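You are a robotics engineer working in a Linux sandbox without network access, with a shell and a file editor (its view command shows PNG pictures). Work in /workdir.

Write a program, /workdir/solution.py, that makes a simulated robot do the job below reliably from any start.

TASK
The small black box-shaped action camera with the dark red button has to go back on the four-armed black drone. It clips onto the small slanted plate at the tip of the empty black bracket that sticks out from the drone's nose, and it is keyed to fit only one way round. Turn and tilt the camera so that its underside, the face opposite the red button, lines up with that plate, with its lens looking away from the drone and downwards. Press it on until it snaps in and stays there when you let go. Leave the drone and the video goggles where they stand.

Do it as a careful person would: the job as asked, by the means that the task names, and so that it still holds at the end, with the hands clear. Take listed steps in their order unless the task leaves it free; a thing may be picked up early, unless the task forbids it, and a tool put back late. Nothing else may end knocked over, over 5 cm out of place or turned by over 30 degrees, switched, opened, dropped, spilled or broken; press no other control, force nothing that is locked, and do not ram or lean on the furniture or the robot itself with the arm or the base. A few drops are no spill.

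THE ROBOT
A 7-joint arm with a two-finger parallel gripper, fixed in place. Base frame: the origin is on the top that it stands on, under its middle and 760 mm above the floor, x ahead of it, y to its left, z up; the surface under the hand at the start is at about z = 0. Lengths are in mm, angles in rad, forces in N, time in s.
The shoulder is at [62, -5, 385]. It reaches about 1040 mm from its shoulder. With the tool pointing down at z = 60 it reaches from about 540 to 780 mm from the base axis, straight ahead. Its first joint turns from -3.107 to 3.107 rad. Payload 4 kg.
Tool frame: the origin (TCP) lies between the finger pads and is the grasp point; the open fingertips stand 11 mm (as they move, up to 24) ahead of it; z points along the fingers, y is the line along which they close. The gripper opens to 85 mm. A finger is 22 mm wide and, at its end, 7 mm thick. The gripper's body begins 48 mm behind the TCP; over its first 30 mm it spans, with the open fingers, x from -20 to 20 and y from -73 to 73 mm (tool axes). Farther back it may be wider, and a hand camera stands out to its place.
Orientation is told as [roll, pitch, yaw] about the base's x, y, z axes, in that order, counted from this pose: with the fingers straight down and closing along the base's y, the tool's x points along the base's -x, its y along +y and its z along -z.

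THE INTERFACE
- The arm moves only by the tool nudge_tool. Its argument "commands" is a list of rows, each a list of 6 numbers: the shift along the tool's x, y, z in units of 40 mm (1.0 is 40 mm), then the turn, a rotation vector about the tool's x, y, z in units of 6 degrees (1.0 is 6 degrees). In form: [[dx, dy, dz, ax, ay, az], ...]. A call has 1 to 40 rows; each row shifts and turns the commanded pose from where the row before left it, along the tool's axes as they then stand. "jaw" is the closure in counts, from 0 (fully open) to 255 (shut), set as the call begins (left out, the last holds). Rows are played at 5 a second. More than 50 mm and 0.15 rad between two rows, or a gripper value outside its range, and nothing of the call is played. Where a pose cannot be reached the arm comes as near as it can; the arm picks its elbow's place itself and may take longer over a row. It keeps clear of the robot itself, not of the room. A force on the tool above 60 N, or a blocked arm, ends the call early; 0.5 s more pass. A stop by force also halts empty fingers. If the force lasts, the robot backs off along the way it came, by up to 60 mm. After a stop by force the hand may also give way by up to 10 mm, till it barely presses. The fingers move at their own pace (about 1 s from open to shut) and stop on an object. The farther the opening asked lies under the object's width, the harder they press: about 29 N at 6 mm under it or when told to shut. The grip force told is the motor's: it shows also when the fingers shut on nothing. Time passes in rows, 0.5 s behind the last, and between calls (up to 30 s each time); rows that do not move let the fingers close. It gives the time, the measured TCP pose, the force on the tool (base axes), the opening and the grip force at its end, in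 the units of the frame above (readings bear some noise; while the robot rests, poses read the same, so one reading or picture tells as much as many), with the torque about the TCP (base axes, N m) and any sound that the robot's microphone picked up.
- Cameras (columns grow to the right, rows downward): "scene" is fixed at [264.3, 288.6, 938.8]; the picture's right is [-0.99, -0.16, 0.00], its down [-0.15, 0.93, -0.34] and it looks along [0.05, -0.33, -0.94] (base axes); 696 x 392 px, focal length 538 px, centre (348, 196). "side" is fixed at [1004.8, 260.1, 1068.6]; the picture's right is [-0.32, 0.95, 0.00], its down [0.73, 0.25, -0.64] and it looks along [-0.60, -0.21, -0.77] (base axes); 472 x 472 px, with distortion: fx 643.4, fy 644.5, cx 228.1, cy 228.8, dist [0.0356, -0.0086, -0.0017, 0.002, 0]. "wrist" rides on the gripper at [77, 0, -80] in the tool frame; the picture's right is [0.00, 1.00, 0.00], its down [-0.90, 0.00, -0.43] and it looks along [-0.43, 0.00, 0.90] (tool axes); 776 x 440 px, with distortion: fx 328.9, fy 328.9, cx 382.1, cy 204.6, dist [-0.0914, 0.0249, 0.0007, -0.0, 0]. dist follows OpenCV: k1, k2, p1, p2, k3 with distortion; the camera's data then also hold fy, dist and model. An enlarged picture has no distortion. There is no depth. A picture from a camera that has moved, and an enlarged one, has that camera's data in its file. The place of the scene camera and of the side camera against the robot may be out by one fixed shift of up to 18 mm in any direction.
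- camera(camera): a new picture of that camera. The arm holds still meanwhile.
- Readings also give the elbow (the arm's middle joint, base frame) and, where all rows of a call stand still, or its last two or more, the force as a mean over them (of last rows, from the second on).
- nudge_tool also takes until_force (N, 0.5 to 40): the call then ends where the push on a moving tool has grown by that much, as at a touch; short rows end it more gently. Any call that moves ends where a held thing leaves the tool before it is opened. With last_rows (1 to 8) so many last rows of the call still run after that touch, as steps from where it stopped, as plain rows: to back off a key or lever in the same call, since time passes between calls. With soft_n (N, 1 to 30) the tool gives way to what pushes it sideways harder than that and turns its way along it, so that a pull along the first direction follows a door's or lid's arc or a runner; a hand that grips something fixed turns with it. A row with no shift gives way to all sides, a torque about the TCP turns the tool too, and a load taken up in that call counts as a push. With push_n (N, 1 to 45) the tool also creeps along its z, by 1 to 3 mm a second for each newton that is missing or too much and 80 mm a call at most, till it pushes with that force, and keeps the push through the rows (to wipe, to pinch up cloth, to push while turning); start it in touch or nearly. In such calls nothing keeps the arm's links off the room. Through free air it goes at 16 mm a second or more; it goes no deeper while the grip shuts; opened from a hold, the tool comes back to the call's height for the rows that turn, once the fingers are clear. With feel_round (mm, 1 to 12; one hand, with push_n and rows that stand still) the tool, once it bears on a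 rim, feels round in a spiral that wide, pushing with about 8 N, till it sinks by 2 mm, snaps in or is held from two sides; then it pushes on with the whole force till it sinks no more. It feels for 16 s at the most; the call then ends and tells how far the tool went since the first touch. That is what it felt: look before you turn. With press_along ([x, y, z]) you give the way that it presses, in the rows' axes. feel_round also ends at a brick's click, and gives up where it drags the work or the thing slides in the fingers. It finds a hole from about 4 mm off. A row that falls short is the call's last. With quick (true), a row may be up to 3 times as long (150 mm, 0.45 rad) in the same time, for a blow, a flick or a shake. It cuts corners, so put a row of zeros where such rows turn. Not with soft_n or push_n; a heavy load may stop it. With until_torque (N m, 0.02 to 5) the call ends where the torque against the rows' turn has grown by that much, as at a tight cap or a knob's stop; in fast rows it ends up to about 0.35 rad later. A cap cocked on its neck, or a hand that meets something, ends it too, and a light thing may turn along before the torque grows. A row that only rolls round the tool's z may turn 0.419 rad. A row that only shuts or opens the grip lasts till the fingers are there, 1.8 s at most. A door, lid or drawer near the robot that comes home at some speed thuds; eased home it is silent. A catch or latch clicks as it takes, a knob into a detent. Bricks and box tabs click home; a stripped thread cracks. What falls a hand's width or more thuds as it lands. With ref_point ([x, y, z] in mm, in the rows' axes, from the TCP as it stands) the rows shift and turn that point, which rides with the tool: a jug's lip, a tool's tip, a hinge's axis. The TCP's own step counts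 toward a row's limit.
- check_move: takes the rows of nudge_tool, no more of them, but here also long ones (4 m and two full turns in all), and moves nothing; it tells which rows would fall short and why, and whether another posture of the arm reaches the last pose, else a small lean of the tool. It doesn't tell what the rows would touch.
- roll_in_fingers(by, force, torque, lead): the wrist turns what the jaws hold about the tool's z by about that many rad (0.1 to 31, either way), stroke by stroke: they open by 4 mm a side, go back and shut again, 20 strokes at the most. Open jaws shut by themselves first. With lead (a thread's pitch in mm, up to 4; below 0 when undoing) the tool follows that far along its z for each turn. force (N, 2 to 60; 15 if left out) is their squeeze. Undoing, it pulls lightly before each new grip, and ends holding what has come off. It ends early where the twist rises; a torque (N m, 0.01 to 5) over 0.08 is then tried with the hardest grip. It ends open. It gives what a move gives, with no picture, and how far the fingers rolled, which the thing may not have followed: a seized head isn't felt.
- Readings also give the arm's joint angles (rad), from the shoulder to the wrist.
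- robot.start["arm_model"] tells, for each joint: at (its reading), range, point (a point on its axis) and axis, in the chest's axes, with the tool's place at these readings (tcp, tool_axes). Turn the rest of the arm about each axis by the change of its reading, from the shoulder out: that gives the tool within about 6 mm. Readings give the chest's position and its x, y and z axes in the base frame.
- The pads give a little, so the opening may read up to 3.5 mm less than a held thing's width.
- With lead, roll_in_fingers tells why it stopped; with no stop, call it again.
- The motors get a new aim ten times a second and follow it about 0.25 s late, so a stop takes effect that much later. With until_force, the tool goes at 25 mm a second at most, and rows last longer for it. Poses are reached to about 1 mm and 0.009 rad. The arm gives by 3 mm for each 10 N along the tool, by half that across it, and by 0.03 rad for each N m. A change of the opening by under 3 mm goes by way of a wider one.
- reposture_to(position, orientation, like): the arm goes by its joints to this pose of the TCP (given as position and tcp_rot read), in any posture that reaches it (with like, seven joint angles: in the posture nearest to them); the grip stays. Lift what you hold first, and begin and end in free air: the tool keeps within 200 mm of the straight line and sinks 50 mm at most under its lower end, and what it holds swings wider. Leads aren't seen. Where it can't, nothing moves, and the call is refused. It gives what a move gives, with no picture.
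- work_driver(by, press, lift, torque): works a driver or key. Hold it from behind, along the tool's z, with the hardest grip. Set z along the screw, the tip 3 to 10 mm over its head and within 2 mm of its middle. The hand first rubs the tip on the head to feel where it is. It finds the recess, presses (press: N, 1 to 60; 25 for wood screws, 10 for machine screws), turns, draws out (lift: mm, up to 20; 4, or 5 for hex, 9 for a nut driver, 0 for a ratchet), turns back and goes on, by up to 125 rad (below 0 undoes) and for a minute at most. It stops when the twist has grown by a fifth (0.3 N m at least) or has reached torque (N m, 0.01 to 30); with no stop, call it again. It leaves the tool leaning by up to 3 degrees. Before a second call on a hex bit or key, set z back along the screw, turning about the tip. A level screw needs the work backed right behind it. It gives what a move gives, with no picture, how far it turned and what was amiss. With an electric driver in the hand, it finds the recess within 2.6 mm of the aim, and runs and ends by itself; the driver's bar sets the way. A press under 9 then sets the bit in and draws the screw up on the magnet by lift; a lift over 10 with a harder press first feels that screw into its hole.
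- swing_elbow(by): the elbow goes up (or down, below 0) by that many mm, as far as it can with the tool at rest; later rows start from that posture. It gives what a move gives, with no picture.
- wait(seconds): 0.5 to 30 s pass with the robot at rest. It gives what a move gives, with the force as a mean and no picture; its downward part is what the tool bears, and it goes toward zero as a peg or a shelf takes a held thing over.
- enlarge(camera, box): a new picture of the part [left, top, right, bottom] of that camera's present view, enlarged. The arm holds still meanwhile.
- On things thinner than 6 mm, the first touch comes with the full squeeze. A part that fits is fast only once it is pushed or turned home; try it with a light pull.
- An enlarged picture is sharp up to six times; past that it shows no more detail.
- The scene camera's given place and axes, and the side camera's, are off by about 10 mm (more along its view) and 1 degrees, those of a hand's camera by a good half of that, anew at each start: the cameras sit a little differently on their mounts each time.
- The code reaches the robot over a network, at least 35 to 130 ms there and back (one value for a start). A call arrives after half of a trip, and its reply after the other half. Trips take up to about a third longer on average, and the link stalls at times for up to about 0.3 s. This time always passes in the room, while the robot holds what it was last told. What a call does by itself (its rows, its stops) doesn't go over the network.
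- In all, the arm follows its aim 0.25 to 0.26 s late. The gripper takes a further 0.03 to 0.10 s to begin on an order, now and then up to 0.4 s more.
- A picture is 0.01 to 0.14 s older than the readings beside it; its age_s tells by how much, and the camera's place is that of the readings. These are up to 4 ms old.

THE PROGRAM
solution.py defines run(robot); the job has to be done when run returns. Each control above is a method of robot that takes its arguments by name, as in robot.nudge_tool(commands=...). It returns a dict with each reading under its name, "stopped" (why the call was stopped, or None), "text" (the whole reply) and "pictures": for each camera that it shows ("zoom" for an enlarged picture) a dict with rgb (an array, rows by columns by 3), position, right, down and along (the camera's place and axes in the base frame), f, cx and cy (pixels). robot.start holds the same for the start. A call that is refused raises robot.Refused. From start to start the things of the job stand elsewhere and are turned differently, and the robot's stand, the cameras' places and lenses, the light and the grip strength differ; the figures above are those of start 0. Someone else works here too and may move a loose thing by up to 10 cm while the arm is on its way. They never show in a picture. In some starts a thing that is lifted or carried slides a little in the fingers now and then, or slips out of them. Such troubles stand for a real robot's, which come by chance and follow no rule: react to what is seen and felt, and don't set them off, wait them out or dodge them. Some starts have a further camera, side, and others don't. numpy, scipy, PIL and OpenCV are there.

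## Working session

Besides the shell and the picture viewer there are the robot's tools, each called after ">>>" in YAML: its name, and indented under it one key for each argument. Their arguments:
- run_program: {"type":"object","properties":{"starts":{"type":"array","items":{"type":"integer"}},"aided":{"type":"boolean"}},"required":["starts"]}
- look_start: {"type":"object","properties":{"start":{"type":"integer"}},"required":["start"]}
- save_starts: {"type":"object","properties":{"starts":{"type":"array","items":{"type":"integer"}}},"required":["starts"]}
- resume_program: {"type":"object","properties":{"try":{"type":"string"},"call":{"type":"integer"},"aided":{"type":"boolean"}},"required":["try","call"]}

Start 0 reads:
time: 0.0
position: [540.0, -103.3, 292.3]
tcp_rot: [0.0, -0.002, 0.0]
wrist_force: [-0.2, -0.2, 0.9]
wrist_torque: [-0.04, 0.02, -0.03]
grip_width: 85.2
grip_force: 0.2
joint angles: [0.316, 0.644, 0.885, 1.548, -0.522, 1.199, -2.478]
elbow: [305.0, 71.2, 718.2]
chest position: [-0.1, 0.2, 384.7]
chest axes: [[1.0, 0.0, 0.0], [0.0, 1.0, 0.0], [0.0, 0.0, 1.0]]
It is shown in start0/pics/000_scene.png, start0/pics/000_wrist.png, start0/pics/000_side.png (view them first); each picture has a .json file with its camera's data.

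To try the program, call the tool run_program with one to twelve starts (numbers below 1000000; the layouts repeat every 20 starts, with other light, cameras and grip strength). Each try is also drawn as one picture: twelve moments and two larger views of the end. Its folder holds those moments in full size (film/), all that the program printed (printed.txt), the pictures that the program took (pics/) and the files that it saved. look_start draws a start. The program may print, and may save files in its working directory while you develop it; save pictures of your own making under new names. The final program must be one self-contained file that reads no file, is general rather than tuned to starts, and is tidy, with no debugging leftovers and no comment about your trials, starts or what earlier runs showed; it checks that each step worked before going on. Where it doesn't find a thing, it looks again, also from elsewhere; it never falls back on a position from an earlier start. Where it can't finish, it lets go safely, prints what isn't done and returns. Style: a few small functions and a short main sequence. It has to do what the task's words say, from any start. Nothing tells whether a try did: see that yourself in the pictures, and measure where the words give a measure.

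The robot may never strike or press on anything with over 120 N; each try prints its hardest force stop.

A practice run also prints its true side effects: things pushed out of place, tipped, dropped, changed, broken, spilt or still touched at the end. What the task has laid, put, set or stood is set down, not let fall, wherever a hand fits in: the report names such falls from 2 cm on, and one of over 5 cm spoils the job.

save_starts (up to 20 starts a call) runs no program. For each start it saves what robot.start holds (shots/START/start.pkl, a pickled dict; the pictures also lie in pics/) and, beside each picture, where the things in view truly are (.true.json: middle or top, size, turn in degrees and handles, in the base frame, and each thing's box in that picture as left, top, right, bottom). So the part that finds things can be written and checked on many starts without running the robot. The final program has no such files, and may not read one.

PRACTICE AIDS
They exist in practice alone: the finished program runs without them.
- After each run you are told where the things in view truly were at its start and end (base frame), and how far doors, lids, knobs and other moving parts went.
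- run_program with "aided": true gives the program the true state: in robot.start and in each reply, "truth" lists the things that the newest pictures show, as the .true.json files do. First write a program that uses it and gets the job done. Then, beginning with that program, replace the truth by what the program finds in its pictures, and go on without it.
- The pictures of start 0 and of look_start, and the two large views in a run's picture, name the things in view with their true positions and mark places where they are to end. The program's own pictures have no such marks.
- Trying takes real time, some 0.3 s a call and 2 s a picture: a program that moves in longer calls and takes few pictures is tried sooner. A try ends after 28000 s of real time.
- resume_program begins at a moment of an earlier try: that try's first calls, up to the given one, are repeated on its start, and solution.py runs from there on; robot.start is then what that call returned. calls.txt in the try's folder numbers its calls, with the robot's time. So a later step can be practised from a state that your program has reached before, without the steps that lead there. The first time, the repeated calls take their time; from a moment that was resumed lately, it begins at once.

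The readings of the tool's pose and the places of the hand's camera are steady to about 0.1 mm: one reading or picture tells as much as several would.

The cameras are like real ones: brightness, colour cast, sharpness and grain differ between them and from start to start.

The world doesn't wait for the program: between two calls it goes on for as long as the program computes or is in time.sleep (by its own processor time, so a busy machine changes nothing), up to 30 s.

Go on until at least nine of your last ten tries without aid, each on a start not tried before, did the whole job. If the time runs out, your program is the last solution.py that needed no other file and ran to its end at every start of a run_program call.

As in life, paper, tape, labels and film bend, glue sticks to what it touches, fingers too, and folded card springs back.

```bash
cd /workdir; ls -laR . | head -50; cat start0/pics/*.json; nproc; free -g; python3 -c "import sys, numpy, scipy, cv2, PIL; print(sys.version, numpy.__version__, scipy.__version__, cv2.__version__, PIL.__version__)"; pip list 2>/dev/null
```

```text
.:
total 16
drwxr-xr-x  4 agent agent 4096 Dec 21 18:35 .
drwxr-xr-x 22 root  root  4096 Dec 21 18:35 ..
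drwxr-xr-x  2 agent agent 4096 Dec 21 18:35 pics
drwxr-xr-x  3 agent agent 4096 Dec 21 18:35 start0

./pics:
total 8
drwxr-xr-x 2 agent agent 4096 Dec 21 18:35 .
drwxr-xr-x 4 agent agent 4096 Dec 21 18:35 ..

./start0:
total 12
drwxr-xr-x 3 agent agent 4096 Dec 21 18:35 .
drwxr-xr-x 4 agent agent 4096 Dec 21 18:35 ..
drwxr-xr-x 2 agent agent 4096 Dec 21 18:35 pics

./start0/pics:
total 1120
drwxr-xr-x 2 agent agent   4096 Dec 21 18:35 .
drwxr-xr-x 3 agent agent   4096 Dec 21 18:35 ..
-rw-r--r-- 1 agent agent    196 Jan  1  1970 000_scene.json
-rw-r--r-- 1 agent agent 347474 Jan  1  1970 000_scene.png
-rw-r--r-- 1 agent agent    273 Jan  1  1970 000_side.json
-rw-r--r-- 1 agent agent 314044 Jan  1  1970 000_side.png
-rw-r--r-- 1 agent agent    270 Jan  1  1970 000_wrist.json
-rw-r--r-- 1 agent agent 459017 Jan  1  1970 000_wrist.png
{"position": [264.3, 288.6, 938.8], "right": [-0.9868, -0.1618, 0.0], "down": [-0.1523, 0.9288, -0.3378], "along": [0.0546, -0.3334, -0.9412], "f": 538.5, "cx": 348.0, "cy": 196.0, "age_s": 0.087}{"position": [1004.8, 260.1, 1068.6], "right": [-0.324, 0.9461, 0.0], "down": [0.7304, 0.2501, -0.6356], "along": [-0.6013, -0.2059, -0.772], "f": 643.4, "cx": 228.1, "cy": 228.8, "fy": 644.5, "dist": [0.0356, -0.0086, -0.0017, 0.002, 0], "model": "radial", "age_s": 0.091}{"position": [463.7, -102.9, 372.1], "right": [0.0001, 1.0, -0.0007], "down": [0.9028, 0.0002, 0.4301], "along": [0.4301, -0.0008, -0.9028], "f": 328.9, "cx": 382.1, "cy": 204.6, "fy": 328.9, "dist": [-0.0914, 0.0249, 0.0007, -0.0, 0], "model": "radial", "age_s": 0.087}2
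               total        used        free      shared  buff/cache   available
Mem:               3           0           3           0           0           3
Swap:              0           0           0
3.13.15 (main, Aug  5 2026, 12:25:43) [GCC 15.3.0] 2.3.5 1.16.1 4.12.0 12.3.0
```

View /workdir/start0/pics/000_scene.png

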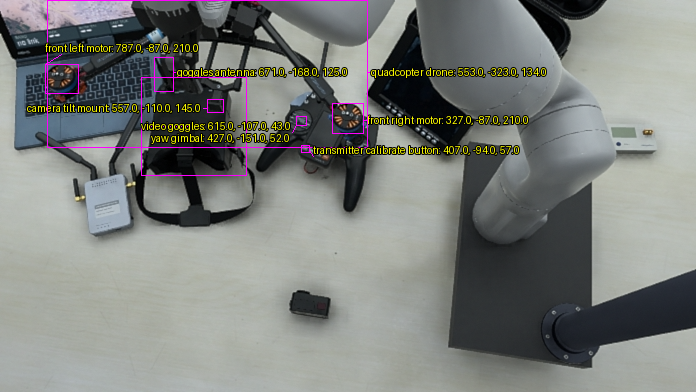

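View /workdir/start0/pics/000_wrist.png

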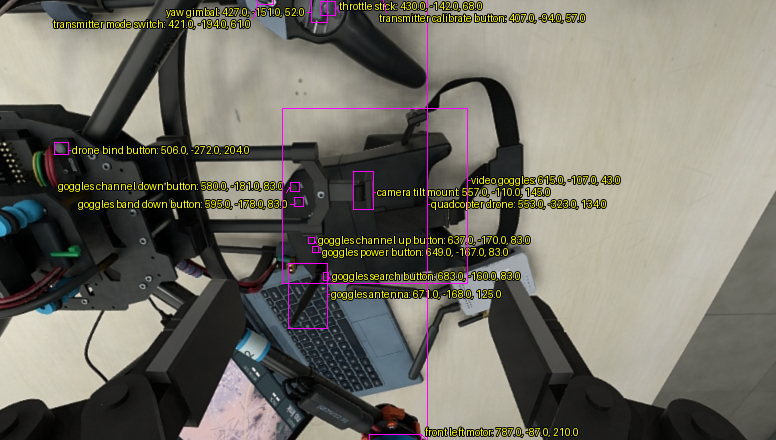

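View /workdir/start0/pics/000_side.png

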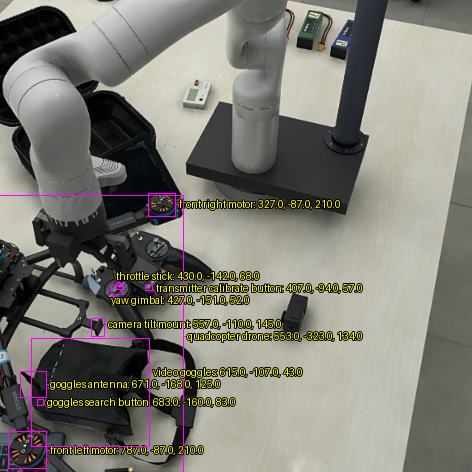

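>>> save_starts:
  starts: [0,1,2,3,4,5,6,7,8,9,10,11,12,13,14,15,16,17,18,19]

```text
shots/0: start.pkl, pics/000_scene.true.json, pics/000_wrist.true.json, pics/000_side.true.json
shots/1: start.pkl, pics/000_scene.true.json, pics/000_wrist.true.json, pics/000_side.true.json
shots/2: start.pkl, pics/000_scene.true.json, pics/000_wrist.true.json, pics/000_side.true.json
shots/3: start.pkl, pics/000_scene.true.json, pics/000_wrist.true.json, pics/000_side.true.json
shots/4: start.pkl, pics/000_scene.true.json, pics/000_wrist.true.json, pics/000_side.true.json
shots/5: start.pkl, pics/000_scene.true.json, pics/000_wrist.true.json, pics/000_side.true.json
shots/6: start.pkl, pics/000_scene.true.json, pics/000_wrist.true.json, pics/000_side.true.json
shots/7: start.pkl, pics/000_scene.true.json, pics/000_wrist.true.json, pics/000_side.true.json
shots/8: start.pkl, pics/000_scene.true.json, pics/000_wrist.true.json, pics/000_side.true.json
shots/9: start.pkl, pics/000_scene.true.json, pics/000_wrist.true.json, pics/000_side.true.json
shots/10: start.pkl, pics/000_scene.true.json, pics/000_wrist.true.json, pics/000_side.true.json
shots/11: start.pkl, pics/000_scene.true.json, pics/000_wrist.true.json, pics/000_side.true.json
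shots/12: start.pkl, pics/000_scene.true.json, pics/000_wrist.true.json, pics/000_side.true.json
shots/13: start.pkl, pics/000_scene.true.json, pics/000_wrist.true.json, pics/000_side.true.json
shots/14: start.pkl, pics/000_scene.true.json, pics/000_wrist.true.json, pics/000_side.true.json
shots/15: start.pkl, pics/000_scene.true.json, pics/000_wrist.true.json, pics/000_side.true.json
shots/16: start.pkl, pics/000_scene.true.json, pics/000_wrist.true.json, pics/000_side.true.json
shots/17: start.pkl, pics/000_scene.true.json, pics/000_wrist.true.json, pics/000_side.true.json
shots/18: start.pkl, pics/000_scene.true.json, pics/000_wrist.true.json, pics/000_side.true.json
shots/19: start.pkl, pics/000_scene.true.json, pics/000_wrist.true.json, pics/000_side.true.json
```

>>> look_start:
  start: 1

```text
time: 0.0
position: [436.6, 274.3, 382.6]
tcp_rot: [0.0, 0.0, 0.0]
wrist_force: [0.3, -0.6, 1.0]
wrist_torque: [-0.02, -0.03, 0.0]
grip_width: 85.3
grip_force: 0.0
joint angles: [0.386, 0.424, -0.367, 1.426, 0.154, 1.319, 2.379]
elbow: [220.0, 59.8, 769.1]
chest position: [-0.0, 0.0, 384.9]
chest axes: [[1.0, 0.0, 0.0], [0.0, 1.0, 0.0], [0.0, 0.0, 1.0]]
pictures: runs/002_start1/pics/000_scene.png, runs/002_start1/pics/000_wrist.png, runs/002_start1/pics/000_side.png
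```

```bash
cd /workdir; cat shots/0/pics/000_scene.true.json; echo; cat shots/0/pics/000_wrist.true.json; echo; cat shots/0/pics/000_side.true.json; echo; ls -R shots/0; python3 -c "
import pickle
d=pickle.load(open('shots/0/start.pkl','rb'))
for k,v in d.items():
    if k=='pictures':
        for c,p in v.items(): print(c,{a:(b if a!='rgb' else b.shape) for a,b in p.items()})
    else: print(k,repr(v))
"
```

```text
{"time_s": 0.0, "things": [{"name": "camera tilt mount", "centre": [557.0, -110.0, 145.0], "handles": [[557.0, -108.0, 146.0]], "moves": "turns", "axis": [1.0, 0.0, 0.0], "pivot": [557.0, -114.0, 146.0], "now": -0.0, "shut_open": [0.0, 45.0], "box": [207, 99, 223, 112]}, {"name": "drone bind button", "centre": [506.0, -272.0, 204.0], "handles": [[506.0, -272.0, 206.0]], "moves": "slides", "axis": [0.0, 0.0, -1.0], "now": -0.0, "shut_open": [0.0, 1.0]}, {"name": "goggles antenna", "centre": [671.0, -168.0, 125.0], "size": [12.0, 23.0, 79.0], "yaw": -170.0, "tilt": 0, "foot_top_z": [85.0, 164.0], "box": [154, 57, 173, 91]}, {"name": "goggles channel down button", "centre": [580.0, -181.0, 83.0], "handles": [[580.0, -181.0, 84.0]], "moves": "slides", "axis": [0.0, 0.0, -1.0], "now": -0.0, "shut_open": [0.0, 1.0]}, {"name": "front right motor", "centre": [327.0, -87.0, 210.0], "handles": [[327.0, -87.0, 209.0]], "moves": "turns", "axis": [0.0, 0.0, 1.0], "pivot": [327.0, -87.0, 217.0], "now": -0.0, "shut_open": [0.0, 360.0], "box": [332, 103, 363, 133]}, {"name": "goggles band down button", "centre": [595.0, -178.0, 83.0], "handles": [[595.0, -178.0, 84.0]], "moves": "slides", "axis": [0.0, 0.0, -1.0], "now": -0.0, "shut_open": [0.0, 1.0]}, {"name": "goggles channel up button", "centre": [637.0, -170.0, 83.0], "handles": [[637.0, -170.0, 84.0]], "moves": "slides",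 "axis": [0.0, 0.0, -1.0], "now": -0.0, "shut_open": [0.0, 1.0]}, {"name": "goggles power button", "centre": [649.0, -167.0, 83.0], "handles": [[649.0, -167.0, 84.0]], "moves": "slides", "axis": [0.0, 0.0, -1.0], "now": -0.0, "shut_open": [0.0, 1.0]}, {"name": "quadcopter drone", "centre": [553.0, -323.0, 134.0], "size": [532.0, 529.0, 268.0], "yaw": 180.0, "tilt": 0, "foot_top_z": [0.0, 268.0], "box": [47, 0, 367, 147]}, {"name": "throttle stick", "centre": [430.0, -142.0, 68.0], "handles": [[430.0, -141.0, 71.0]], "moves": "turns", "axis": [0.96, -0.29, 0.0], "pivot": [427.0, -151.0, 48.0], "now": -25.0, "shut_open": [-25.0, 25.0]}, {"name": "goggles search button", "centre": [683.0, -160.0, 83.0], "handles": [[683.0, -160.0, 84.0]], "moves": "slides", "axis": [0.0, 0.0, -1.0], "now": -0.0, "shut_open": [0.0, 1.0]}, {"name": "front left motor", "centre": [787.0, -87.0, 210.0], "handles": [[787.0, -87.0, 209.0]], "moves": "turns", "axis": [0.0, 0.0, 1.0], "pivot": [787.0, -87.0, 217.0], "now": -0.0, "shut_open": [0.0, 360.0], "box": [45, 64, 78, 93]}, {"name": "video goggles", "centre": [615.0, -107.0, 43.0], "size": [184.0, 182.0, 90.0], "yaw": -170.0, "tilt": 0, "foot_top_z": [-2.0, 88.0], "box": [141, 77, 246, 175]}, {"name": "yaw gimbal", "centre": [427.0, -151.0, 52.0], "moves": "turns", "axis": [-0.29, -0.96, 0.0], "pivot": [427.0, -151.0, 48.0], "now": 0.0, "shut_open": [0.0, 25.0], "box": [296, 116, 306, 125]}, {"name": "transmitter calibrate button", "centre": [407.0, -94.0, 57.0], "handles": [[407.0, -94.0, 58.0]], "moves": "slides", "axis": [0.0, 0.0, -1.0], "now": -0.0, "shut_open": [0.0, 1.0], "box": [301, 145, 309, 152]}, {"name": "transmitter mode switch", "centre": [421.0, -194.0, 61.0], "handles": [[421.0, -195.0, 64.0]], "moves": "turns", "axis": [-0.96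, 0.29, 0.0], "pivot": [422.0, -191.0, 52.0], "now": -22.0, "shut_open": [-22.0, 22.0]}]}
{"time_s": 0.0, "things": [{"name": "camera tilt mount", "centre": [557.0, -110.0, 145.0], "handles": [[557.0, -108.0, 146.0]], "moves": "turns", "axis": [1.0, 0.0, 0.0], "pivot": [557.0, -114.0, 146.0], "now": -0.0, "shut_open": [0.0, 45.0], "box": [353, 171, 373, 209]}, {"name": "drone bind button", "centre": [506.0, -272.0, 204.0], "handles": [[506.0, -272.0, 206.0]], "moves": "slides", "axis": [0.0, 0.0, -1.0], "now": -0.0, "shut_open": [0.0, 1.0], "box": [54, 142, 68, 154]}, {"name": "goggles antenna", "centre": [671.0, -168.0, 125.0], "size": [12.0, 23.0, 79.0], "yaw": -170.0, "tilt": 0, "foot_top_z": [85.0, 164.0], "box": [288, 263, 327, 328]}, {"name": "goggles channel down button", "centre": [580.0, -181.0, 83.0], "handles": [[580.0, -181.0, 84.0]], "moves": "slides", "axis": [0.0, 0.0, -1.0], "now": -0.0, "shut_open": [0.0, 1.0], "box": [290, 182, 299, 191]}, {"name": "front right motor", "centre": [327.0, -87.0, 210.0], "handles": [[327.0, -87.0, 209.0]], "moves": "turns", "axis": [0.0, 0.0, 1.0], "pivot": [327.0, -87.0, 217.0], "now": -0.0, "shut_open": [0.0, 360.0]}, {"name": "goggles band down button", "centre": [595.0, -178.0, 83.0], "handles": [[595.0, -178.0, 84.0]], "moves": "slides", "axis": [0.0, 0.0, -1.0], "now": -0.0, "shut_open": [0.0, 1.0], "box": [294, 197, 303, 206]}, {"name": "goggles channel up button", "centre": [637.0, -170.0, 83.0], "handles": [[637.0, -170.0, 84.0]], "moves": "slides", "axis": [0.0, 0.0, -1.0], "now": -0.0, "shut_open": [0.0, 1.0], "box": [308, 237, 314, 243]}, {"name": "goggles power button", "centre": [649.0, -167.0, 83.0], "handles": [[649.0, -167.0, 84.0]], "moves": "slides", "axis": [0.0, 0.0, -1.0], "now": -0.0, "shut_open": [0.0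, 1.0], "box": [312, 246, 318, 252]}, {"name": "quadcopter drone", "centre": [553.0, -323.0, 134.0], "size": [532.0, 529.0, 268.0], "yaw": 180.0, "tilt": 0, "foot_top_z": [0.0, 268.0], "box": [-36, -40, 427, 448]}, {"name": "throttle stick", "centre": [430.0, -142.0, 68.0], "handles": [[430.0, -141.0, 71.0]], "moves": "turns", "axis": [0.96, -0.29, 0.0], "pivot": [427.0, -151.0, 48.0], "now": -25.0, "shut_open": [-25.0, 25.0], "box": [320, 1, 335, 15]}, {"name": "goggles search button", "centre": [683.0, -160.0, 83.0], "handles": [[683.0, -160.0, 84.0]], "moves": "slides", "axis": [0.0, 0.0, -1.0], "now": -0.0, "shut_open": [0.0, 1.0], "box": [323, 272, 328, 280]}, {"name": "front left motor", "centre": [787.0, -87.0, 210.0], "handles": [[787.0, -87.0, 209.0]], "moves": "turns", "axis": [0.0, 0.0, 1.0], "pivot": [787.0, -87.0, 217.0], "now": -0.0, "shut_open": [0.0, 360.0], "box": [369, 434, 421, 450]}, {"name": "video goggles", "centre": [615.0, -107.0, 43.0], "size": [184.0, 182.0, 90.0], "yaw": -170.0, "tilt": 0, "foot_top_z": [-2.0, 88.0], "box": [282, 108, 467, 283]}, {"name": "yaw gimbal", "centre": [427.0, -151.0, 52.0], "moves": "turns", "axis": [-0.29, -0.96, 0.0], "pivot": [427.0, -151.0, 48.0], "now": 0.0, "shut_open": [0.0, 25.0], "box": [311, -8, 327, 22]}, {"name": "transmitter calibrate button", "centre": [407.0, -94.0, 57.0], "handles": [[407.0, -94.0, 58.0]], "moves": "slides", "axis": [0.0, 0.0, -1.0], "now": -0.0, "shut_open": [0.0, 1.0], "box": [379, -31, 394, -14]}, {"name": "transmitter mode switch", "centre": [421.0, -194.0, 61.0], "handles": [[421.0, -195.0, 64.0]], "moves": "turns", "axis": [-0.96, 0.29, 0.0], "pivot": [422.0, -191.0, 52.0], "now": -22.0, "shut_open": [-22.0, 22.0], "box": [257, -7, 273, 4]}]}
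{"time_s": 0.0, "things": [{"name": "camera tilt mount", "centre": [557.0, -110.0, 145.0], "handles": [[557.0, -108.0, 146.0]], "moves": "turns", "axis": [1.0, 0.0, 0.0], "pivot": [557.0, -114.0, 146.0], "now": -0.0, "shut_open": [0.0, 45.0], "box": [91, 318, 104, 336]}, {"name": "drone bind button", "centre": [506.0, -272.0, 204.0], "handles": [[506.0, -272.0, 206.0]], "moves": "slides", "axis": [0.0, 0.0, -1.0], "now": -0.0, "shut_open": [0.0, 1.0]}, {"name": "goggles antenna", "centre": [671.0, -168.0, 125.0], "size": [12.0, 23.0, 79.0], "yaw": -170.0, "tilt": 0, "foot_top_z": [85.0, 164.0], "box": [20, 371, 46, 397]}, {"name": "goggles channel down button", "centre": [580.0, -181.0, 83.0], "handles": [[580.0, -181.0, 84.0]], "moves": "slides", "axis": [0.0, 0.0, -1.0], "now": -0.0, "shut_open": [0.0, 1.0]}, {"name": "front right motor", "centre": [327.0, -87.0, 210.0], "handles": [[327.0, -87.0, 209.0]], "moves": "turns", "axis": [0.0, 0.0, 1.0], "pivot": [327.0, -87.0, 217.0], "now": -0.0, "shut_open": [0.0, 360.0], "box": [148, 193, 175, 216]}, {"name": "goggles band down button", "centre": [595.0, -178.0, 83.0], "handles": [[595.0, -178.0, 84.0]], "moves": "slides", "axis": [0.0, 0.0, -1.0], "now": -0.0, "shut_open": [0.0, 1.0]}, {"name": "goggles channel up button", "centre": [637.0, -170.0, 83.0], "handles": [[637.0, -170.0, 84.0]], "moves": "slides", "axis": [0.0, 0.0, -1.0], "now": -0.0, "shut_open": [0.0, 1.0]}, {"name": "goggles power button", "centre": [649.0, -167.0, 83.0], "handles": [[649.0, -167.0, 84.0]], "moves": "slides", "axis": [0.0, 0.0, -1.0], "now": -0.0, "shut_open": [0.0, 1.0]}, {"name": "quadcopter drone", "centre": [553.0, -323.0, 134.0], "size": [532.0, 529.0, 268.0], "yaw": 180.0, "tilt": 0, "foot_top_z": [0.0, 268.0], "box": [-17, 195, 183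, 474]}, {"name": "throttle stick", "centre": [430.0, -142.0, 68.0], "handles": [[430.0, -141.0, 71.0]], "moves": "turns", "axis": [0.96, -0.29, 0.0], "pivot": [427.0, -151.0, 48.0], "now": -25.0, "shut_open": [-25.0, 25.0], "box": [116, 283, 123, 289]}, {"name": "goggles search button", "centre": [683.0, -160.0, 83.0], "handles": [[683.0, -160.0, 84.0]], "moves": "slides", "axis": [0.0, 0.0, -1.0], "now": -0.0, "shut_open": [0.0, 1.0], "box": [37, 399, 43, 405]}, {"name": "front left motor", "centre": [787.0, -87.0, 210.0], "handles": [[787.0, -87.0, 209.0]], "moves": "turns", "axis": [0.0, 0.0, 1.0], "pivot": [787.0, -87.0, 217.0], "now": -0.0, "shut_open": [0.0, 360.0], "box": [8, 431, 46, 468]}, {"name": "video goggles", "centre": [615.0, -107.0, 43.0], "size": [184.0, 182.0, 90.0], "yaw": -170.0, "tilt": 0, "foot_top_z": [-2.0, 88.0], "box": [31, 338, 149, 446]}, {"name": "yaw gimbal", "centre": [427.0, -151.0, 52.0], "moves": "turns", "axis": [-0.29, -0.96, 0.0], "pivot": [427.0, -151.0, 48.0], "now": 0.0, "shut_open": [0.0, 25.0], "box": [111, 285, 122, 294]}, {"name": "transmitter calibrate button", "centre": [407.0, -94.0, 57.0], "handles": [[407.0, -94.0, 58.0]], "moves": "slides", "axis": [0.0, 0.0, -1.0], "now": -0.0, "shut_open": [0.0, 1.0], "box": [145, 284, 152, 290]}, {"name": "transmitter mode switch", "centre": [421.0, -194.0, 61.0], "handles": [[421.0, -195.0, 64.0]], "moves": "turns", "axis": [-0.96, 0.29, 0.0], "pivot": [422.0, -191.0, 52.0], "now": -22.0, "shut_open": [-22.0, 22.0]}]}
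shots/0:
pics
start.pkl

shots/0/pics:
000_scene.json
000_scene.png
000_scene.true.json
000_side.json
000_side.png
000_side.true.json
000_wrist.json
000_wrist.png
000_wrist.true.json
stopped None
text 'time: 0.0\nposition: [540.0, -103.3, 292.3]\ntcp_rot: [0.0, -0.002, 0.0]\nwrist_force: [-0.2, -0.2, 0.9]\nwrist_torque: [-0.04, 0.02, -0.03]\ngrip_width: 85.2\ngrip_force: 0.2\njoint angles: [0.316, 0.644, 0.885, 1.548, -0.522, 1.199, -2.478]\nelbow: [305.0, 71.2, 718.2]\nchest position: [-0.1, 0.2, 384.7]\nchest axes: [[1.0, 0.0, 0.0], [0.0, 1.0, 0.0], [0.0, 0.0, 1.0]]'
time 0.0
position [540.0, -103.3, 292.3]
tcp_rot [0.0, -0.002, 0.0]
wrist_force [-0.2, -0.2, 0.9]
wrist_torque [-0.04, 0.02, -0.03]
grip_width 85.2
grip_force 0.2
joint angles [0.316, 0.644, 0.885, 1.548, -0.522, 1.199, -2.478]
elbow [305.0, 71.2, 718.2]
chest position [-0.1, 0.2, 384.7]
chest axes [[1.0, 0.0, 0.0], [0.0, 1.0, 0.0], [0.0, 0.0, 1.0]]
scene {'position': array([264.3, 288.6, 938.8]), 'right': array([-0.9868, -0.1618,  0.    ]), 'down': array([-0.1523,  0.9288, -0.3378]), 'along': array([ 0.0546, -0.3334, -0.9412]), 'f': 538.5, 'cx': 348.0, 'cy': 196.0, 'age_s': 0.087, 'rgb': (392, 696, 3)}
wrist {'position': array([ 463.7, -102.9,  372.1]), 'right': array([ 1.e-04,  1.e+00, -7.e-04]), 'down': array([9.028e-01, 2.000e-04, 4.301e-01]), 'along': array([ 4.301e-01, -8.000e-04, -9.028e-01]), 'f': 328.9, 'cx': 382.1, 'cy': 204.6, 'fy': 328.9, 'dist': array([-0.0914,  0.0249,  0.0007, -0.    ,  0.    ]), 'model': 'radial', 'age_s': 0.087, 'rgb': (440, 776, 3)}
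side {'position': array([1004.8,  260.1, 1068.6]), 'right': array([-0.324 ,  0.9461,  0.    ]), 'down': array([ 0.7304,  0.2501, -0.6356]), 'along': array([-0.6013, -0.2059, -0.772 ]), 'f': 643.4, 'cx': 228.1, 'cy': 228.8, 'fy': 644.5, 'dist': array([ 0.0356, -0.0086, -0.0017,  0.002 ,  0.    ]), 'model': 'radial', 'age_s': 0.091, 'rgb': (472, 472, 3)}
arm_model {'at': [0.3159, 0.64333, 0.88558, 1.54846, -0.52203, 1.19887, -2.47767], 'range': [[-3.05433, 3.05433], [-2.19911, 2.19911], [-3.05433, 3.05433], [0.03491, 2.53073], [-3.05433, 3.05433], [-2.04204, 2.04204], [-3.05433, 3.05433]], 'point': [[60.0, 0.0, -128.3], [61.7, -5.1, 0.0], [183.6, 28.0, 168.4], [306.1, 72.3, 333.7], [461.6, -42.3, 255.4], [539.5, -103.1, 217.0], [539.9, -103.0, 49.6]], 'axis': [[0.0, 0.0, 1.0], [-0.3107, 0.9505, 0.0], [-0.5702, -0.1864, -0.8001], [0.3922, 0.7939, -0.4645], [-0.7343, 0.5744, 0.3617], [0.6163, 0.7875, 0.0005], [-0.0017, 0.0007, 1.0]], 'slides': [False, False, False, False, False, False, False], 'tcp': [540.2, -103.1, -92.5], 'tool_axes': [[-1.0, 0.0, -0.0017], [0.0, 1.0, -0.0007], [0.0017, -0.0007, -1.0]]}
```

View /workdir/runs/002_start1/pics/000_scene.png

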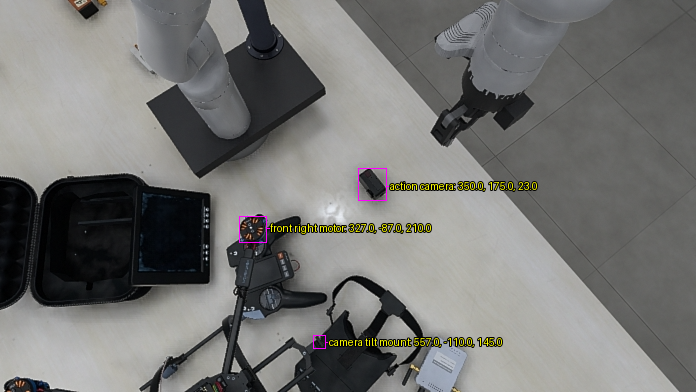

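View /workdir/runs/002_start1/pics/000_wrist.png

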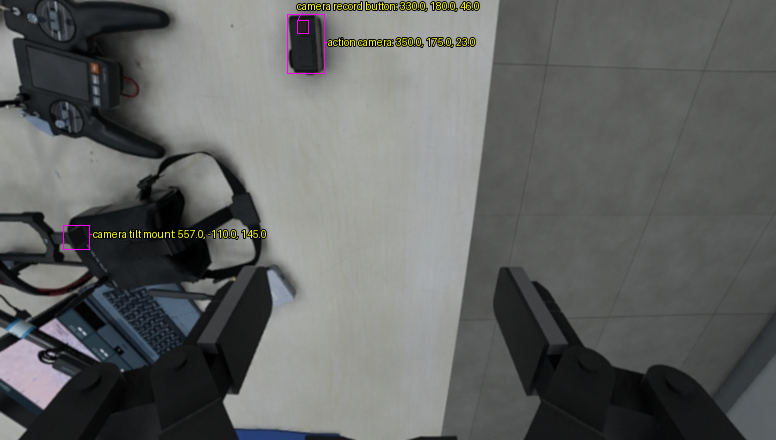

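```bash
cd /workdir; cat > tab.py <<'E'
import json,glob,pickle
for s in range(20):
    T={}
    vis={}
    for f in glob.glob(f'shots/{s}/pics/*.true.json'):
        for t in json.load(open(f))['things']:
            T[t['name']]=t
            if 'box' in t: vis.setdefault(t['name'],[]).append(f.split('_')[-1][:-10])
    d=pickle.load(open(f'shots/{s}/start.pkl','rb'))
    print(s,d['position'],d['tcp_rot'],d['joint angles'], d['chest position'])
    for n in ['action camera','camera record button','camera tilt mount','quadcopter drone','video goggles']:
        if n in T: print('   ',{k:v for k,v in T[n].items() if k not in('box','moves','shut_open')},vis.get(n))
    print('    ',{c:(p['position'].tolist(),p['rgb'].shape,p['f']) for c,p in d['pictures'].items()})
E
python3 tab.py
```

```text
0 [540.0, -103.3, 292.3] [0.0, -0.002, 0.0] [0.316, 0.644, 0.885, 1.548, -0.522, 1.199, -2.478] [-0.1, 0.2, 384.7]
    {'name': 'camera tilt mount', 'centre': [557.0, -110.0, 145.0], 'handles': [[557.0, -108.0, 146.0]], 'axis': [1.0, 0.0, 0.0], 'pivot': [557.0, -114.0, 146.0], 'now': -0.0} ['wrist', 'side', 'scene']
    {'name': 'quadcopter drone', 'centre': [553.0, -323.0, 134.0], 'size': [532.0, 529.0, 268.0], 'yaw': 180.0, 'tilt': 0, 'foot_top_z': [0.0, 268.0]} ['wrist', 'side', 'scene']
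    {'name': 'video goggles', 'centre': [615.0, -107.0, 43.0], 'size': [184.0, 182.0, 90.0], 'yaw': -170.0, 'tilt': 0, 'foot_top_z': [-2.0, 88.0]} ['wrist', 'side', 'scene']
     {'scene': ([264.3, 288.6, 938.8], (392, 696, 3), 538.5), 'wrist': ([463.7, -102.9, 372.1], (440, 776, 3), 328.9), 'side': ([1004.8, 260.1, 1068.6], (472, 472, 3), 643.4)}
1 [436.6, 274.3, 382.6] [0.0, 0.0, 0.0] [0.386, 0.424, -0.367, 1.426, 0.154, 1.319, 2.379] [-0.0, 0.0, 384.9]
    {'name': 'action camera', 'centre': [350.0, 175.0, 23.0], 'size': [66.0, 37.0, 46.0], 'yaw': 0.0, 'tilt': 0, 'foot_top_z': [0.0, 47.0]} ['wrist', 'side', 'scene']
    {'name': 'camera record button', 'centre': [330.0, 180.0, 46.0], 'handles': [[330.0, 180.0, 47.0]], 'axis': [0.0, 0.0, -1.0], 'now': -0.0} ['wrist', 'side']
    {'name': 'camera tilt mount', 'centre': [557.0, -110.0, 145.0], 'handles': [[557.0, -108.0, 146.0]], 'axis': [1.0, 0.0, 0.0], 'pivot': [557.0, -114.0, 146.0], 'now': -0.0} ['wrist', 'side', 'scene']
     {'scene': ([543.2, -33.1, 964.5], (392, 696, 3), 427.4), 'wrist': ([359.1, 273.7, 462.4], (440, 776, 3), 328.9), 'side': ([767.7, 508.2, 690.1], (472, 472, 3), 514.6)}
2 [451.5, 160.8, 357.8] [0.0, -0.002, -0.002] [-0.192, 0.443, -0.848, 1.614, 0.347, 1.241, 2.419] [-0.1, -0.1, 384.8]
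    {'name': 'action camera', 'centre': [350.0, 175.0, 23.0], 'size': [66.0, 37.0, 46.0], 'yaw': 0.0, 'tilt': 0, 'foot_top_z': [0.0, 47.0]} ['wrist', 'side', 'scene']
    {'name': 'camera record button', 'centre': [330.0, 180.0, 46.0], 'handles': [[330.0, 180.0, 47.0]], 'axis': [0.0, 0.0, -1.0], 'now': -0.0} ['wrist', 'side', 'scene']
    {'name': 'camera tilt mount', 'centre': [557.0, -110.0, 145.0], 'handles': [[557.0, -108.0, 146.0]], 'axis': [1.0, 0.0, 0.0], 'pivot': [557.0, -114.0, 146.0], 'now': -0.0} ['wrist', 'side', 'scene']
     {'scene': ([387.4, -218.2, 933.3], (392, 696, 3), 538.5), 'wrist': ([371.4, 160.3, 436.1], (440, 776, 3), 328.9), 'side': ([1032.1, 660.9, 794.0], (472, 472, 3), 643.4)}
3 [450.2, -201.1, 355.7] [0.0, 0.0, 0.0] [-0.063, 0.382, 0.592, 1.604, -0.223, 1.223, -2.445] [-0.3, 0.0, 384.8]
    {'name': 'camera tilt mount', 'centre': [557.0, -110.0, 145.0], 'handles': [[557.0, -108.0, 146.0]], 'axis': [1.0, 0.0, 0.0], 'pivot': [557.0, -114.0, 146.0], 'now': -0.0} ['wrist', 'side', 'scene']
    {'name': 'quadcopter drone', 'centre': [553.0, -323.0, 134.0], 'size': [532.0, 529.0, 268.0], 'yaw': 180.0, 'tilt': 0, 'foot_top_z': [0.0, 268.0]} ['wrist', 'side', 'scene']
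     {'scene': ([612.8, -73.0, 913.8], (392, 696, 3), 467.2), 'wrist': ([372.8, -200.9, 435.5], (440, 776, 3), 328.9), 'side': ([798.6, 450.8, 1104.3], (472, 472, 3), 643.4)}
4 [493.9, 292.9, 298.2] [0.0, 0.0, -0.002] [0.461, 0.609, -0.225, 1.382, 0.14, 1.166, 2.44] [0.0, 0.0, 384.5]
    {'name': 'action camera', 'centre': [300.0, 175.0, 23.0], 'size': [66.0, 37.0, 46.0], 'yaw': 0.0, 'tilt': 0, 'foot_top_z': [0.0, 47.0]} ['side', 'scene']
    {'name': 'camera record button', 'centre': [280.0, 180.0, 46.0], 'handles': [[280.0, 180.0, 47.0]], 'axis': [0.0, 0.0, -1.0], 'now': -0.0} ['side', 'scene']
    {'name': 'camera tilt mount', 'centre': [507.0, -110.0, 145.0], 'handles': [[507.0, -108.0, 146.0]], 'axis': [1.0, 0.0, 0.0], 'pivot': [507.0, -114.0, 146.0], 'now': -0.0} ['side', 'scene']
     {'scene': ([556.3, -38.5, 945.8], (392, 696, 3), 472.1), 'wrist': ([417.4, 292.9, 377.9], (440, 776, 3), 328.9), 'side': ([19.5, 883.8, 981.3], (472, 472, 3), 643.4)}
5 [486.5, 268.4, 290.7] [0.0, 0.0, -0.002] [0.309, 0.6, -0.415, 1.466, 0.255, 1.127, 2.372] [0.1, 0.1, 384.8]
    {'name': 'action camera', 'centre': [350.0, 175.0, 23.0], 'size': [66.0, 37.0, 46.0], 'yaw': 0.0, 'tilt': 0, 'foot_top_z': [0.0, 47.0]} ['wrist', 'side', 'scene']
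    {'name': 'camera record button', 'centre': [330.0, 180.0, 46.0], 'handles': [[330.0, 180.0, 47.0]], 'axis': [0.0, 0.0, -1.0], 'now': -0.0} ['wrist', 'side', 'scene']
    {'name': 'camera tilt mount', 'centre': [557.0, -110.0, 145.0], 'handles': [[557.0, -108.0, 146.0]], 'axis': [1.0, 0.0, 0.0], 'pivot': [557.0, -114.0, 146.0], 'now': -0.0} ['wrist', 'side', 'scene']
     {'scene': ([507.2, -93.1, 961.2], (392, 696, 3), 431.4), 'wrist': ([410.2, 268.6, 370.5], (440, 776, 3), 328.9), 'side': ([987.0, -0.3, 604.5], (472, 472, 3), 578.1)}
6 [497.8, -157.7, 318.0] [0.0, 0.0, 0.0] [0.154, 0.522, 0.777, 1.593, -0.386, 1.187, -2.438] [0.2, 0.2, 384.8]
    {'name': 'camera tilt mount', 'centre': [557.0, -110.0, 145.0], 'handles': [[557.0, -108.0, 146.0]], 'axis': [1.0, 0.0, 0.0], 'pivot': [557.0, -114.0, 146.0], 'now': -0.0} ['wrist', 'side', 'scene']
    {'name': 'quadcopter drone', 'centre': [553.0, -323.0, 134.0], 'size': [532.0, 529.0, 268.0], 'yaw': 180.0, 'tilt': 0, 'foot_top_z': [0.0, 268.0]} ['wrist', 'side', 'scene']
     {'scene': ([419.0, 118.1, 960.7], (392, 696, 3), 538.5), 'wrist': ([421.4, -158.3, 398.0], (440, 776, 3), 328.9), 'side': ([792.3, 675.1, 960.4], (472, 472, 3), 643.4)}
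7 [531.8, -112.7, 308.7] [0.0, -0.002, 0.0] [0.314, 0.618, 0.915, 1.543, -0.508, 1.234, -2.461] [-0.1, -0.1, 384.8]
    {'name': 'camera tilt mount', 'centre': [557.0, -110.0, 145.0], 'handles': [[557.0, -108.0, 146.0]], 'axis': [1.0, 0.0, 0.0], 'pivot': [557.0, -114.0, 146.0], 'now': -0.0} ['wrist', 'side', 'scene']
    {'name': 'quadcopter drone', 'centre': [553.0, -323.0, 134.0], 'size': [532.0, 529.0, 268.0], 'yaw': 180.0, 'tilt': 0, 'foot_top_z': [0.0, 268.0]} ['wrist', 'side', 'scene']
    {'name': 'video goggles', 'centre': [615.0, -107.0, 43.0], 'size': [184.0, 182.0, 90.0], 'yaw': -170.0, 'tilt': 0, 'foot_top_z': [-2.0, 88.0]} ['wrist', 'side', 'scene']
     {'scene': ([197.0, 56.1, 971.4], (392, 696, 3), 491.7), 'wrist': ([454.7, -113.2, 388.8], (440, 776, 3), 328.9), 'side': ([802.6, 356.6, 711.6], (472, 472, 3), 502.5)}
8 [522.1, -151.7, 313.5] [0.0, 0.0, 0.0] [0.164, 0.576, 0.784, 1.527, -0.424, 1.215, -2.452] [0.1, 0.0, 384.5]
    {'name': 'camera tilt mount', 'centre': [557.0, -110.0, 145.0], 'handles': [[557.0, -108.0, 146.0]], 'axis': [1.0, 0.0, 0.0], 'pivot': [557.0, -114.0, 146.0], 'now': -0.0} ['wrist', 'side', 'scene']
    {'name': 'quadcopter drone', 'centre': [553.0, -323.0, 134.0], 'size': [532.0, 529.0, 268.0], 'yaw': 180.0, 'tilt': 0, 'foot_top_z': [0.0, 268.0]} ['wrist', 'side', 'scene']
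     {'scene': ([141.0, -31.6, 947.5], (392, 696, 3), 538.5), 'wrist': ([444.5, -151.8, 393.4], (440, 776, 3), 328.9), 'side': ([777.0, 145.0, 805.3], (472, 472, 3), 575.7)}
9 [487.8, -82.0, 379.2] [0.0, 0.0, 0.0] [0.386, 0.396, 0.84, 1.569, -0.302, 1.311, -2.649] [-0.2, -0.0, 384.6]
    {'name': 'camera tilt mount', 'centre': [557.0, -110.0, 145.0], 'handles': [[557.0, -108.0, 146.0]], 'axis': [1.0, 0.0, 0.0], 'pivot': [557.0, -114.0, 146.0], 'now': -0.0} ['wrist', 'side', 'scene']
    {'name': 'quadcopter drone', 'centre': [553.0, -323.0, 134.0], 'size': [532.0, 529.0, 268.0], 'yaw': 180.0, 'tilt': 0, 'foot_top_z': [0.0, 268.0]} ['wrist', 'side', 'scene']
     {'scene': ([438.1, 135.1, 1324.8], (392, 696, 3), 538.5), 'wrist': ([410.1, -82.6, 458.7], (440, 776, 3), 328.9), 'side': ([864.5, 377.5, 621.8], (472, 472, 3), 516.8)}
10 [536.2, -88.5, 344.7] [0.0, 0.0, 0.0] [0.346, 0.564, 0.88, 1.475, -0.44, 1.309, -2.571] [-0.1, -0.1, 384.9]
    {'name': 'camera tilt mount', 'centre': [557.0, -110.0, 145.0], 'handles': [[557.0, -108.0, 146.0]], 'axis': [1.0, 0.0, 0.0], 'pivot': [557.0, -114.0, 146.0], 'now': -0.0} ['wrist', 'side', 'scene']
    {'name': 'quadcopter drone', 'centre': [553.0, -323.0, 134.0], 'size': [532.0, 529.0, 268.0], 'yaw': 180.0, 'tilt': 0, 'foot_top_z': [0.0, 268.0]} ['wrist', 'side', 'scene']
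    {'name': 'video goggles', 'centre': [615.0, -107.0, 43.0], 'size': [184.0, 182.0, 90.0], 'yaw': -170.0, 'tilt': 0, 'foot_top_z': [-2.0, 88.0]} ['wrist', 'side', 'scene']
     {'scene': ([356.9, 274.4, 946.2], (392, 696, 3), 538.5), 'wrist': ([459.8, -88.0, 424.2], (440, 776, 3), 328.9), 'side': ([481.5, -407.8, 807.8], (472, 472, 3), 643.4)}
11 [420.3, 275.5, 395.1] [0.0, 0.0, -0.002] [0.433, 0.382, -0.321, 1.44, 0.122, 1.339, 2.381] [-0.0, 0.0, 384.8]
    {'name': 'action camera', 'centre': [350.0, 175.0, 23.0], 'size': [66.0, 37.0, 46.0], 'yaw': 0.0, 'tilt': 0, 'foot_top_z': [0.0, 47.0]} ['wrist', 'side', 'scene']
    {'name': 'camera record button', 'centre': [330.0, 180.0, 46.0], 'handles': [[330.0, 180.0, 47.0]], 'axis': [0.0, 0.0, -1.0], 'now': -0.0} ['wrist', 'side', 'scene']
    {'name': 'camera tilt mount', 'centre': [557.0, -110.0, 145.0], 'handles': [[557.0, -108.0, 146.0]], 'axis': [1.0, 0.0, 0.0], 'pivot': [557.0, -114.0, 146.0], 'now': -0.0} ['wrist', 'side', 'scene']
     {'scene': ([429.7, -134.8, 966.1], (392, 696, 3), 520.1), 'wrist': ([343.3, 275.2, 474.6], (440, 776, 3), 328.9), 'side': ([1204.6, 151.0, 919.0], (472, 472, 3), 643.4)}
12 [541.0, -52.1, 306.7] [0.0, 0.0, 0.0] [0.445, 0.62, 0.92, 1.55, -0.513, 1.229, -2.581] [0.1, -0.0, 384.8]
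    {'name': 'camera tilt mount', 'centre': [557.0, -110.0, 145.0], 'handles': [[557.0, -108.0, 146.0]], 'axis': [1.0, 0.0, 0.0], 'pivot': [557.0, -114.0, 146.0], 'now': -0.0} ['wrist', 'side', 'scene']
    {'name': 'video goggles', 'centre': [615.0, -107.0, 43.0], 'size': [184.0, 182.0, 90.0], 'yaw': -170.0, 'tilt': 0, 'foot_top_z': [-2.0, 88.0]} ['wrist', 'side', 'scene']
     {'scene': ([341.9, -94.5, 971.3], (392, 696, 3), 538.5), 'wrist': ([463.6, -51.8, 386.5], (440, 776, 3), 328.9), 'side': ([928.3, 717.7, 848.4], (472, 472, 3), 643.4)}
13 [490.9, -154.8, 381.0] [0.0, 0.0, 0.0] [0.173, 0.443, 0.796, 1.489, -0.319, 1.344, -2.496] [0.2, 0.1, 384.8]
    {'name': 'camera tilt mount', 'centre': [557.0, -110.0, 145.0], 'handles': [[557.0, -108.0, 146.0]], 'axis': [1.0, 0.0, 0.0], 'pivot': [557.0, -114.0, 146.0], 'now': -0.0} ['wrist', 'side', 'scene']
    {'name': 'quadcopter drone', 'centre': [553.0, -323.0, 134.0], 'size': [532.0, 529.0, 268.0], 'yaw': 180.0, 'tilt': 0, 'foot_top_z': [0.0, 268.0]} ['wrist', 'side', 'scene']
     {'scene': ([275.3, 276.7, 924.8], (392, 696, 3), 498.5), 'wrist': ([413.4, -154.5, 460.6], (440, 776, 3), 328.9), 'side': ([898.3, 56.5, 693.8], (472, 472, 3), 643.4)}
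14 [531.7, -113.2, 350.4] [0.0, -0.002, 0.0] [0.305, 0.565, 0.904, 1.463, -0.449, 1.33, -2.512] [0.1, -0.1, 384.8]
    {'name': 'camera tilt mount', 'centre': [557.0, -110.0, 145.0], 'handles': [[557.0, -108.0, 146.0]], 'axis': [1.0, 0.0, 0.0], 'pivot': [557.0, -114.0, 146.0], 'now': -0.0} ['wrist', 'side', 'scene']
    {'name': 'quadcopter drone', 'centre': [553.0, -323.0, 134.0], 'size': [532.0, 529.0, 268.0], 'yaw': 180.0, 'tilt': 0, 'foot_top_z': [0.0, 268.0]} ['wrist', 'side', 'scene']
    {'name': 'video goggles', 'centre': [615.0, -107.0, 43.0], 'size': [184.0, 182.0, 90.0], 'yaw': -170.0, 'tilt': 0, 'foot_top_z': [-2.0, 88.0]} ['wrist', 'side', 'scene']
     {'scene': ([339.1, 148.2, 975.7], (392, 696, 3), 538.5), 'wrist': ([454.4, -112.5, 430.0], (440, 776, 3), 328.9), 'side': ([1099.3, 178.6, 998.1], (472, 472, 3), 643.4)}
15 [461.1, 9.4, 370.7] [0.0, 0.0, 0.0] [-0.829, 0.724, -1.522, 1.648, 0.726, 1.48, 2.386] [0.1, -0.0, 384.9]
    {'name': 'camera tilt mount', 'centre': [507.0, -110.0, 145.0], 'handles': [[507.0, -108.0, 146.0]], 'axis': [1.0, 0.0, 0.0], 'pivot': [507.0, -114.0, 146.0], 'now': -0.0} ['wrist', 'side', 'scene']
    {'name': 'video goggles', 'centre': [565.0, -107.0, 43.0], 'size': [184.0, 182.0, 90.0], 'yaw': -170.0, 'tilt': 0, 'foot_top_z': [-2.0, 88.0]} ['wrist', 'side', 'scene']
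     {'scene': ([120.2, 85.3, 966.0], (392, 696, 3), 397.1), 'wrist': ([384.1, 8.8, 450.6], (440, 776, 3), 328.9), 'side': ([776.1, 531.0, 1081.3], (472, 472, 3), 643.4)}
16 [449.3, 98.3, 395.2] [0.0, -0.002, -0.002] [-0.593, 0.576, -1.368, 1.592, 0.569, 1.442, 2.321] [-0.1, -0.0, 384.8]
    {'name': 'action camera', 'centre': [350.0, 175.0, 23.0], 'size': [66.0, 37.0, 46.0], 'yaw': 0.0, 'tilt': 0, 'foot_top_z': [0.0, 47.0]} ['wrist', 'side', 'scene']
    {'name': 'camera record button', 'centre': [330.0, 180.0, 46.0], 'handles': [[330.0, 180.0, 47.0]], 'axis': [0.0, 0.0, -1.0], 'now': -0.0} ['wrist', 'side', 'scene']
    {'name': 'camera tilt mount', 'centre': [557.0, -110.0, 145.0], 'handles': [[557.0, -108.0, 146.0]], 'axis': [1.0, 0.0, 0.0], 'pivot': [557.0, -114.0, 146.0], 'now': -0.0} ['wrist', 'side', 'scene']
     {'scene': ([450.6, 217.5, 952.6], (392, 696, 3), 538.5), 'wrist': ([372.5, 98.0, 474.9], (440, 776, 3), 328.9), 'side': ([942.7, 172.9, 628.6], (472, 472, 3), 621.4)}
17 [491.5, 25.0, 298.6] [0.0, 0.0, 0.0] [-0.634, 0.672, -1.129, 1.695, 0.648, 1.203, 2.482] [0.1, -0.1, 385.0]
    {'name': 'camera tilt mount', 'centre': [557.0, -110.0, 145.0], 'handles': [[557.0, -108.0, 146.0]], 'axis': [1.0, 0.0, 0.0], 'pivot': [557.0, -114.0, 146.0], 'now': -0.0} ['wrist', 'side', 'scene']
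    {'name': 'video goggles', 'centre': [615.0, -107.0, 43.0], 'size': [184.0, 182.0, 90.0], 'yaw': -170.0, 'tilt': 0, 'foot_top_z': [-2.0, 88.0]} ['wrist', 'side', 'scene']
     {'scene': ([525.0, 211.9, 937.0], (392, 696, 3), 538.5), 'wrist': ([415.4, 24.8, 375.4], (440, 776, 3), 328.9), 'side': ([135.0, -507.2, 693.7], (472, 472, 3), 643.4)}
18 [454.1, -298.5, 364.9] [0.0, 0.0, 0.0] [-0.401, 0.485, 0.403, 1.382, -0.19, 1.312, -2.332] [0.1, 0.0, 384.8]
    {'name': 'camera tilt mount', 'centre': [557.0, -110.0, 145.0], 'handles': [[557.0, -108.0, 146.0]], 'axis': [1.0, 0.0, 0.0], 'pivot': [557.0, -114.0, 146.0], 'now': -0.0} ['wrist', 'side', 'scene']
    {'name': 'quadcopter drone', 'centre': [553.0, -323.0, 134.0], 'size': [532.0, 529.0, 268.0], 'yaw': 180.0, 'tilt': 0, 'foot_top_z': [0.0, 268.0]} ['wrist', 'side', 'scene']
     {'scene': ([481.7, 194.3, 952.1], (392, 696, 3), 538.5), 'wrist': ([377.0, -298.3, 444.9], (440, 776, 3), 328.9), 'side': ([949.1, -247.9, 638.3], (472, 472, 3), 581.9)}
19 [441.6, -119.3, 367.5] [0.0, -0.002, 0.0] [0.471, 0.374, 1.075, 1.712, -0.344, 1.262, -2.459] [0.2, 0.1, 384.7]
    {'name': 'camera tilt mount', 'centre': [507.0, -110.0, 145.0], 'handles': [[507.0, -108.0, 146.0]], 'axis': [1.0, 0.0, 0.0], 'pivot': [507.0, -114.0, 146.0], 'now': -0.0} ['wrist', 'side', 'scene']
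    {'name': 'quadcopter drone', 'centre': [503.0, -323.0, 134.0], 'size': [532.0, 529.0, 268.0], 'yaw': 180.0, 'tilt': 0, 'foot_top_z': [0.0, 268.0]} ['wrist', 'side', 'scene']
     {'scene': ([354.4, 79.8, 977.5], (392, 696, 3), 538.5), 'wrist': ([364.2, -119.6, 447.3], (440, 776, 3), 328.9), 'side': ([200.5, 606.5, 704.9], (472, 472, 3), 611.9)}
```

```bash
cd /workdir; mkdir -p view; cat > mont.py <<'E'
import sys,cv2,numpy as np
def mont(ims,cols,w=None,labels=None):
    out=[]
    H=max(i.shape[0] for i in ims);W=max(i.shape[1] for i in ims)
    for k,i in enumerate(ims):
        c=np.zeros((H,W,3),np.uint8);c[:i.shape[0],:i.shape[1]]=i if i.ndim==3 else i[...,None]
        if w: c=cv2.resize(c,(w,int(H*w/W)),interpolation=cv2.INTER_AREA)
        cv2.putText(c,str(labels[k] if labels else k),(4,16),0,.55,(0,255,255),1)
        out.append(c)
    while len(out)%cols: out.append(out[0]*0)
    return np.vstack([np.hstack(out[i:i+cols]) for i in range(0,len(out),cols)])
if __name__=='__main__':
    o,cols,w=sys.argv[1],int(sys.argv[2]),int(sys.argv[3])
    cv2.imwrite(o,mont([cv2.imread(f) for f in sys.argv[4:]],cols,w))
E
python3 mont.py view/scenes.png 4 480 $(for s in $(seq 0 19); do echo shots/$s/pics/000_scene.png; done); python3 mont.py view/wrists.png 4 480 $(for s in $(seq 0 19); do echo shots/$s/pics/000_wrist.png; done)
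```

```text
(no output)
```

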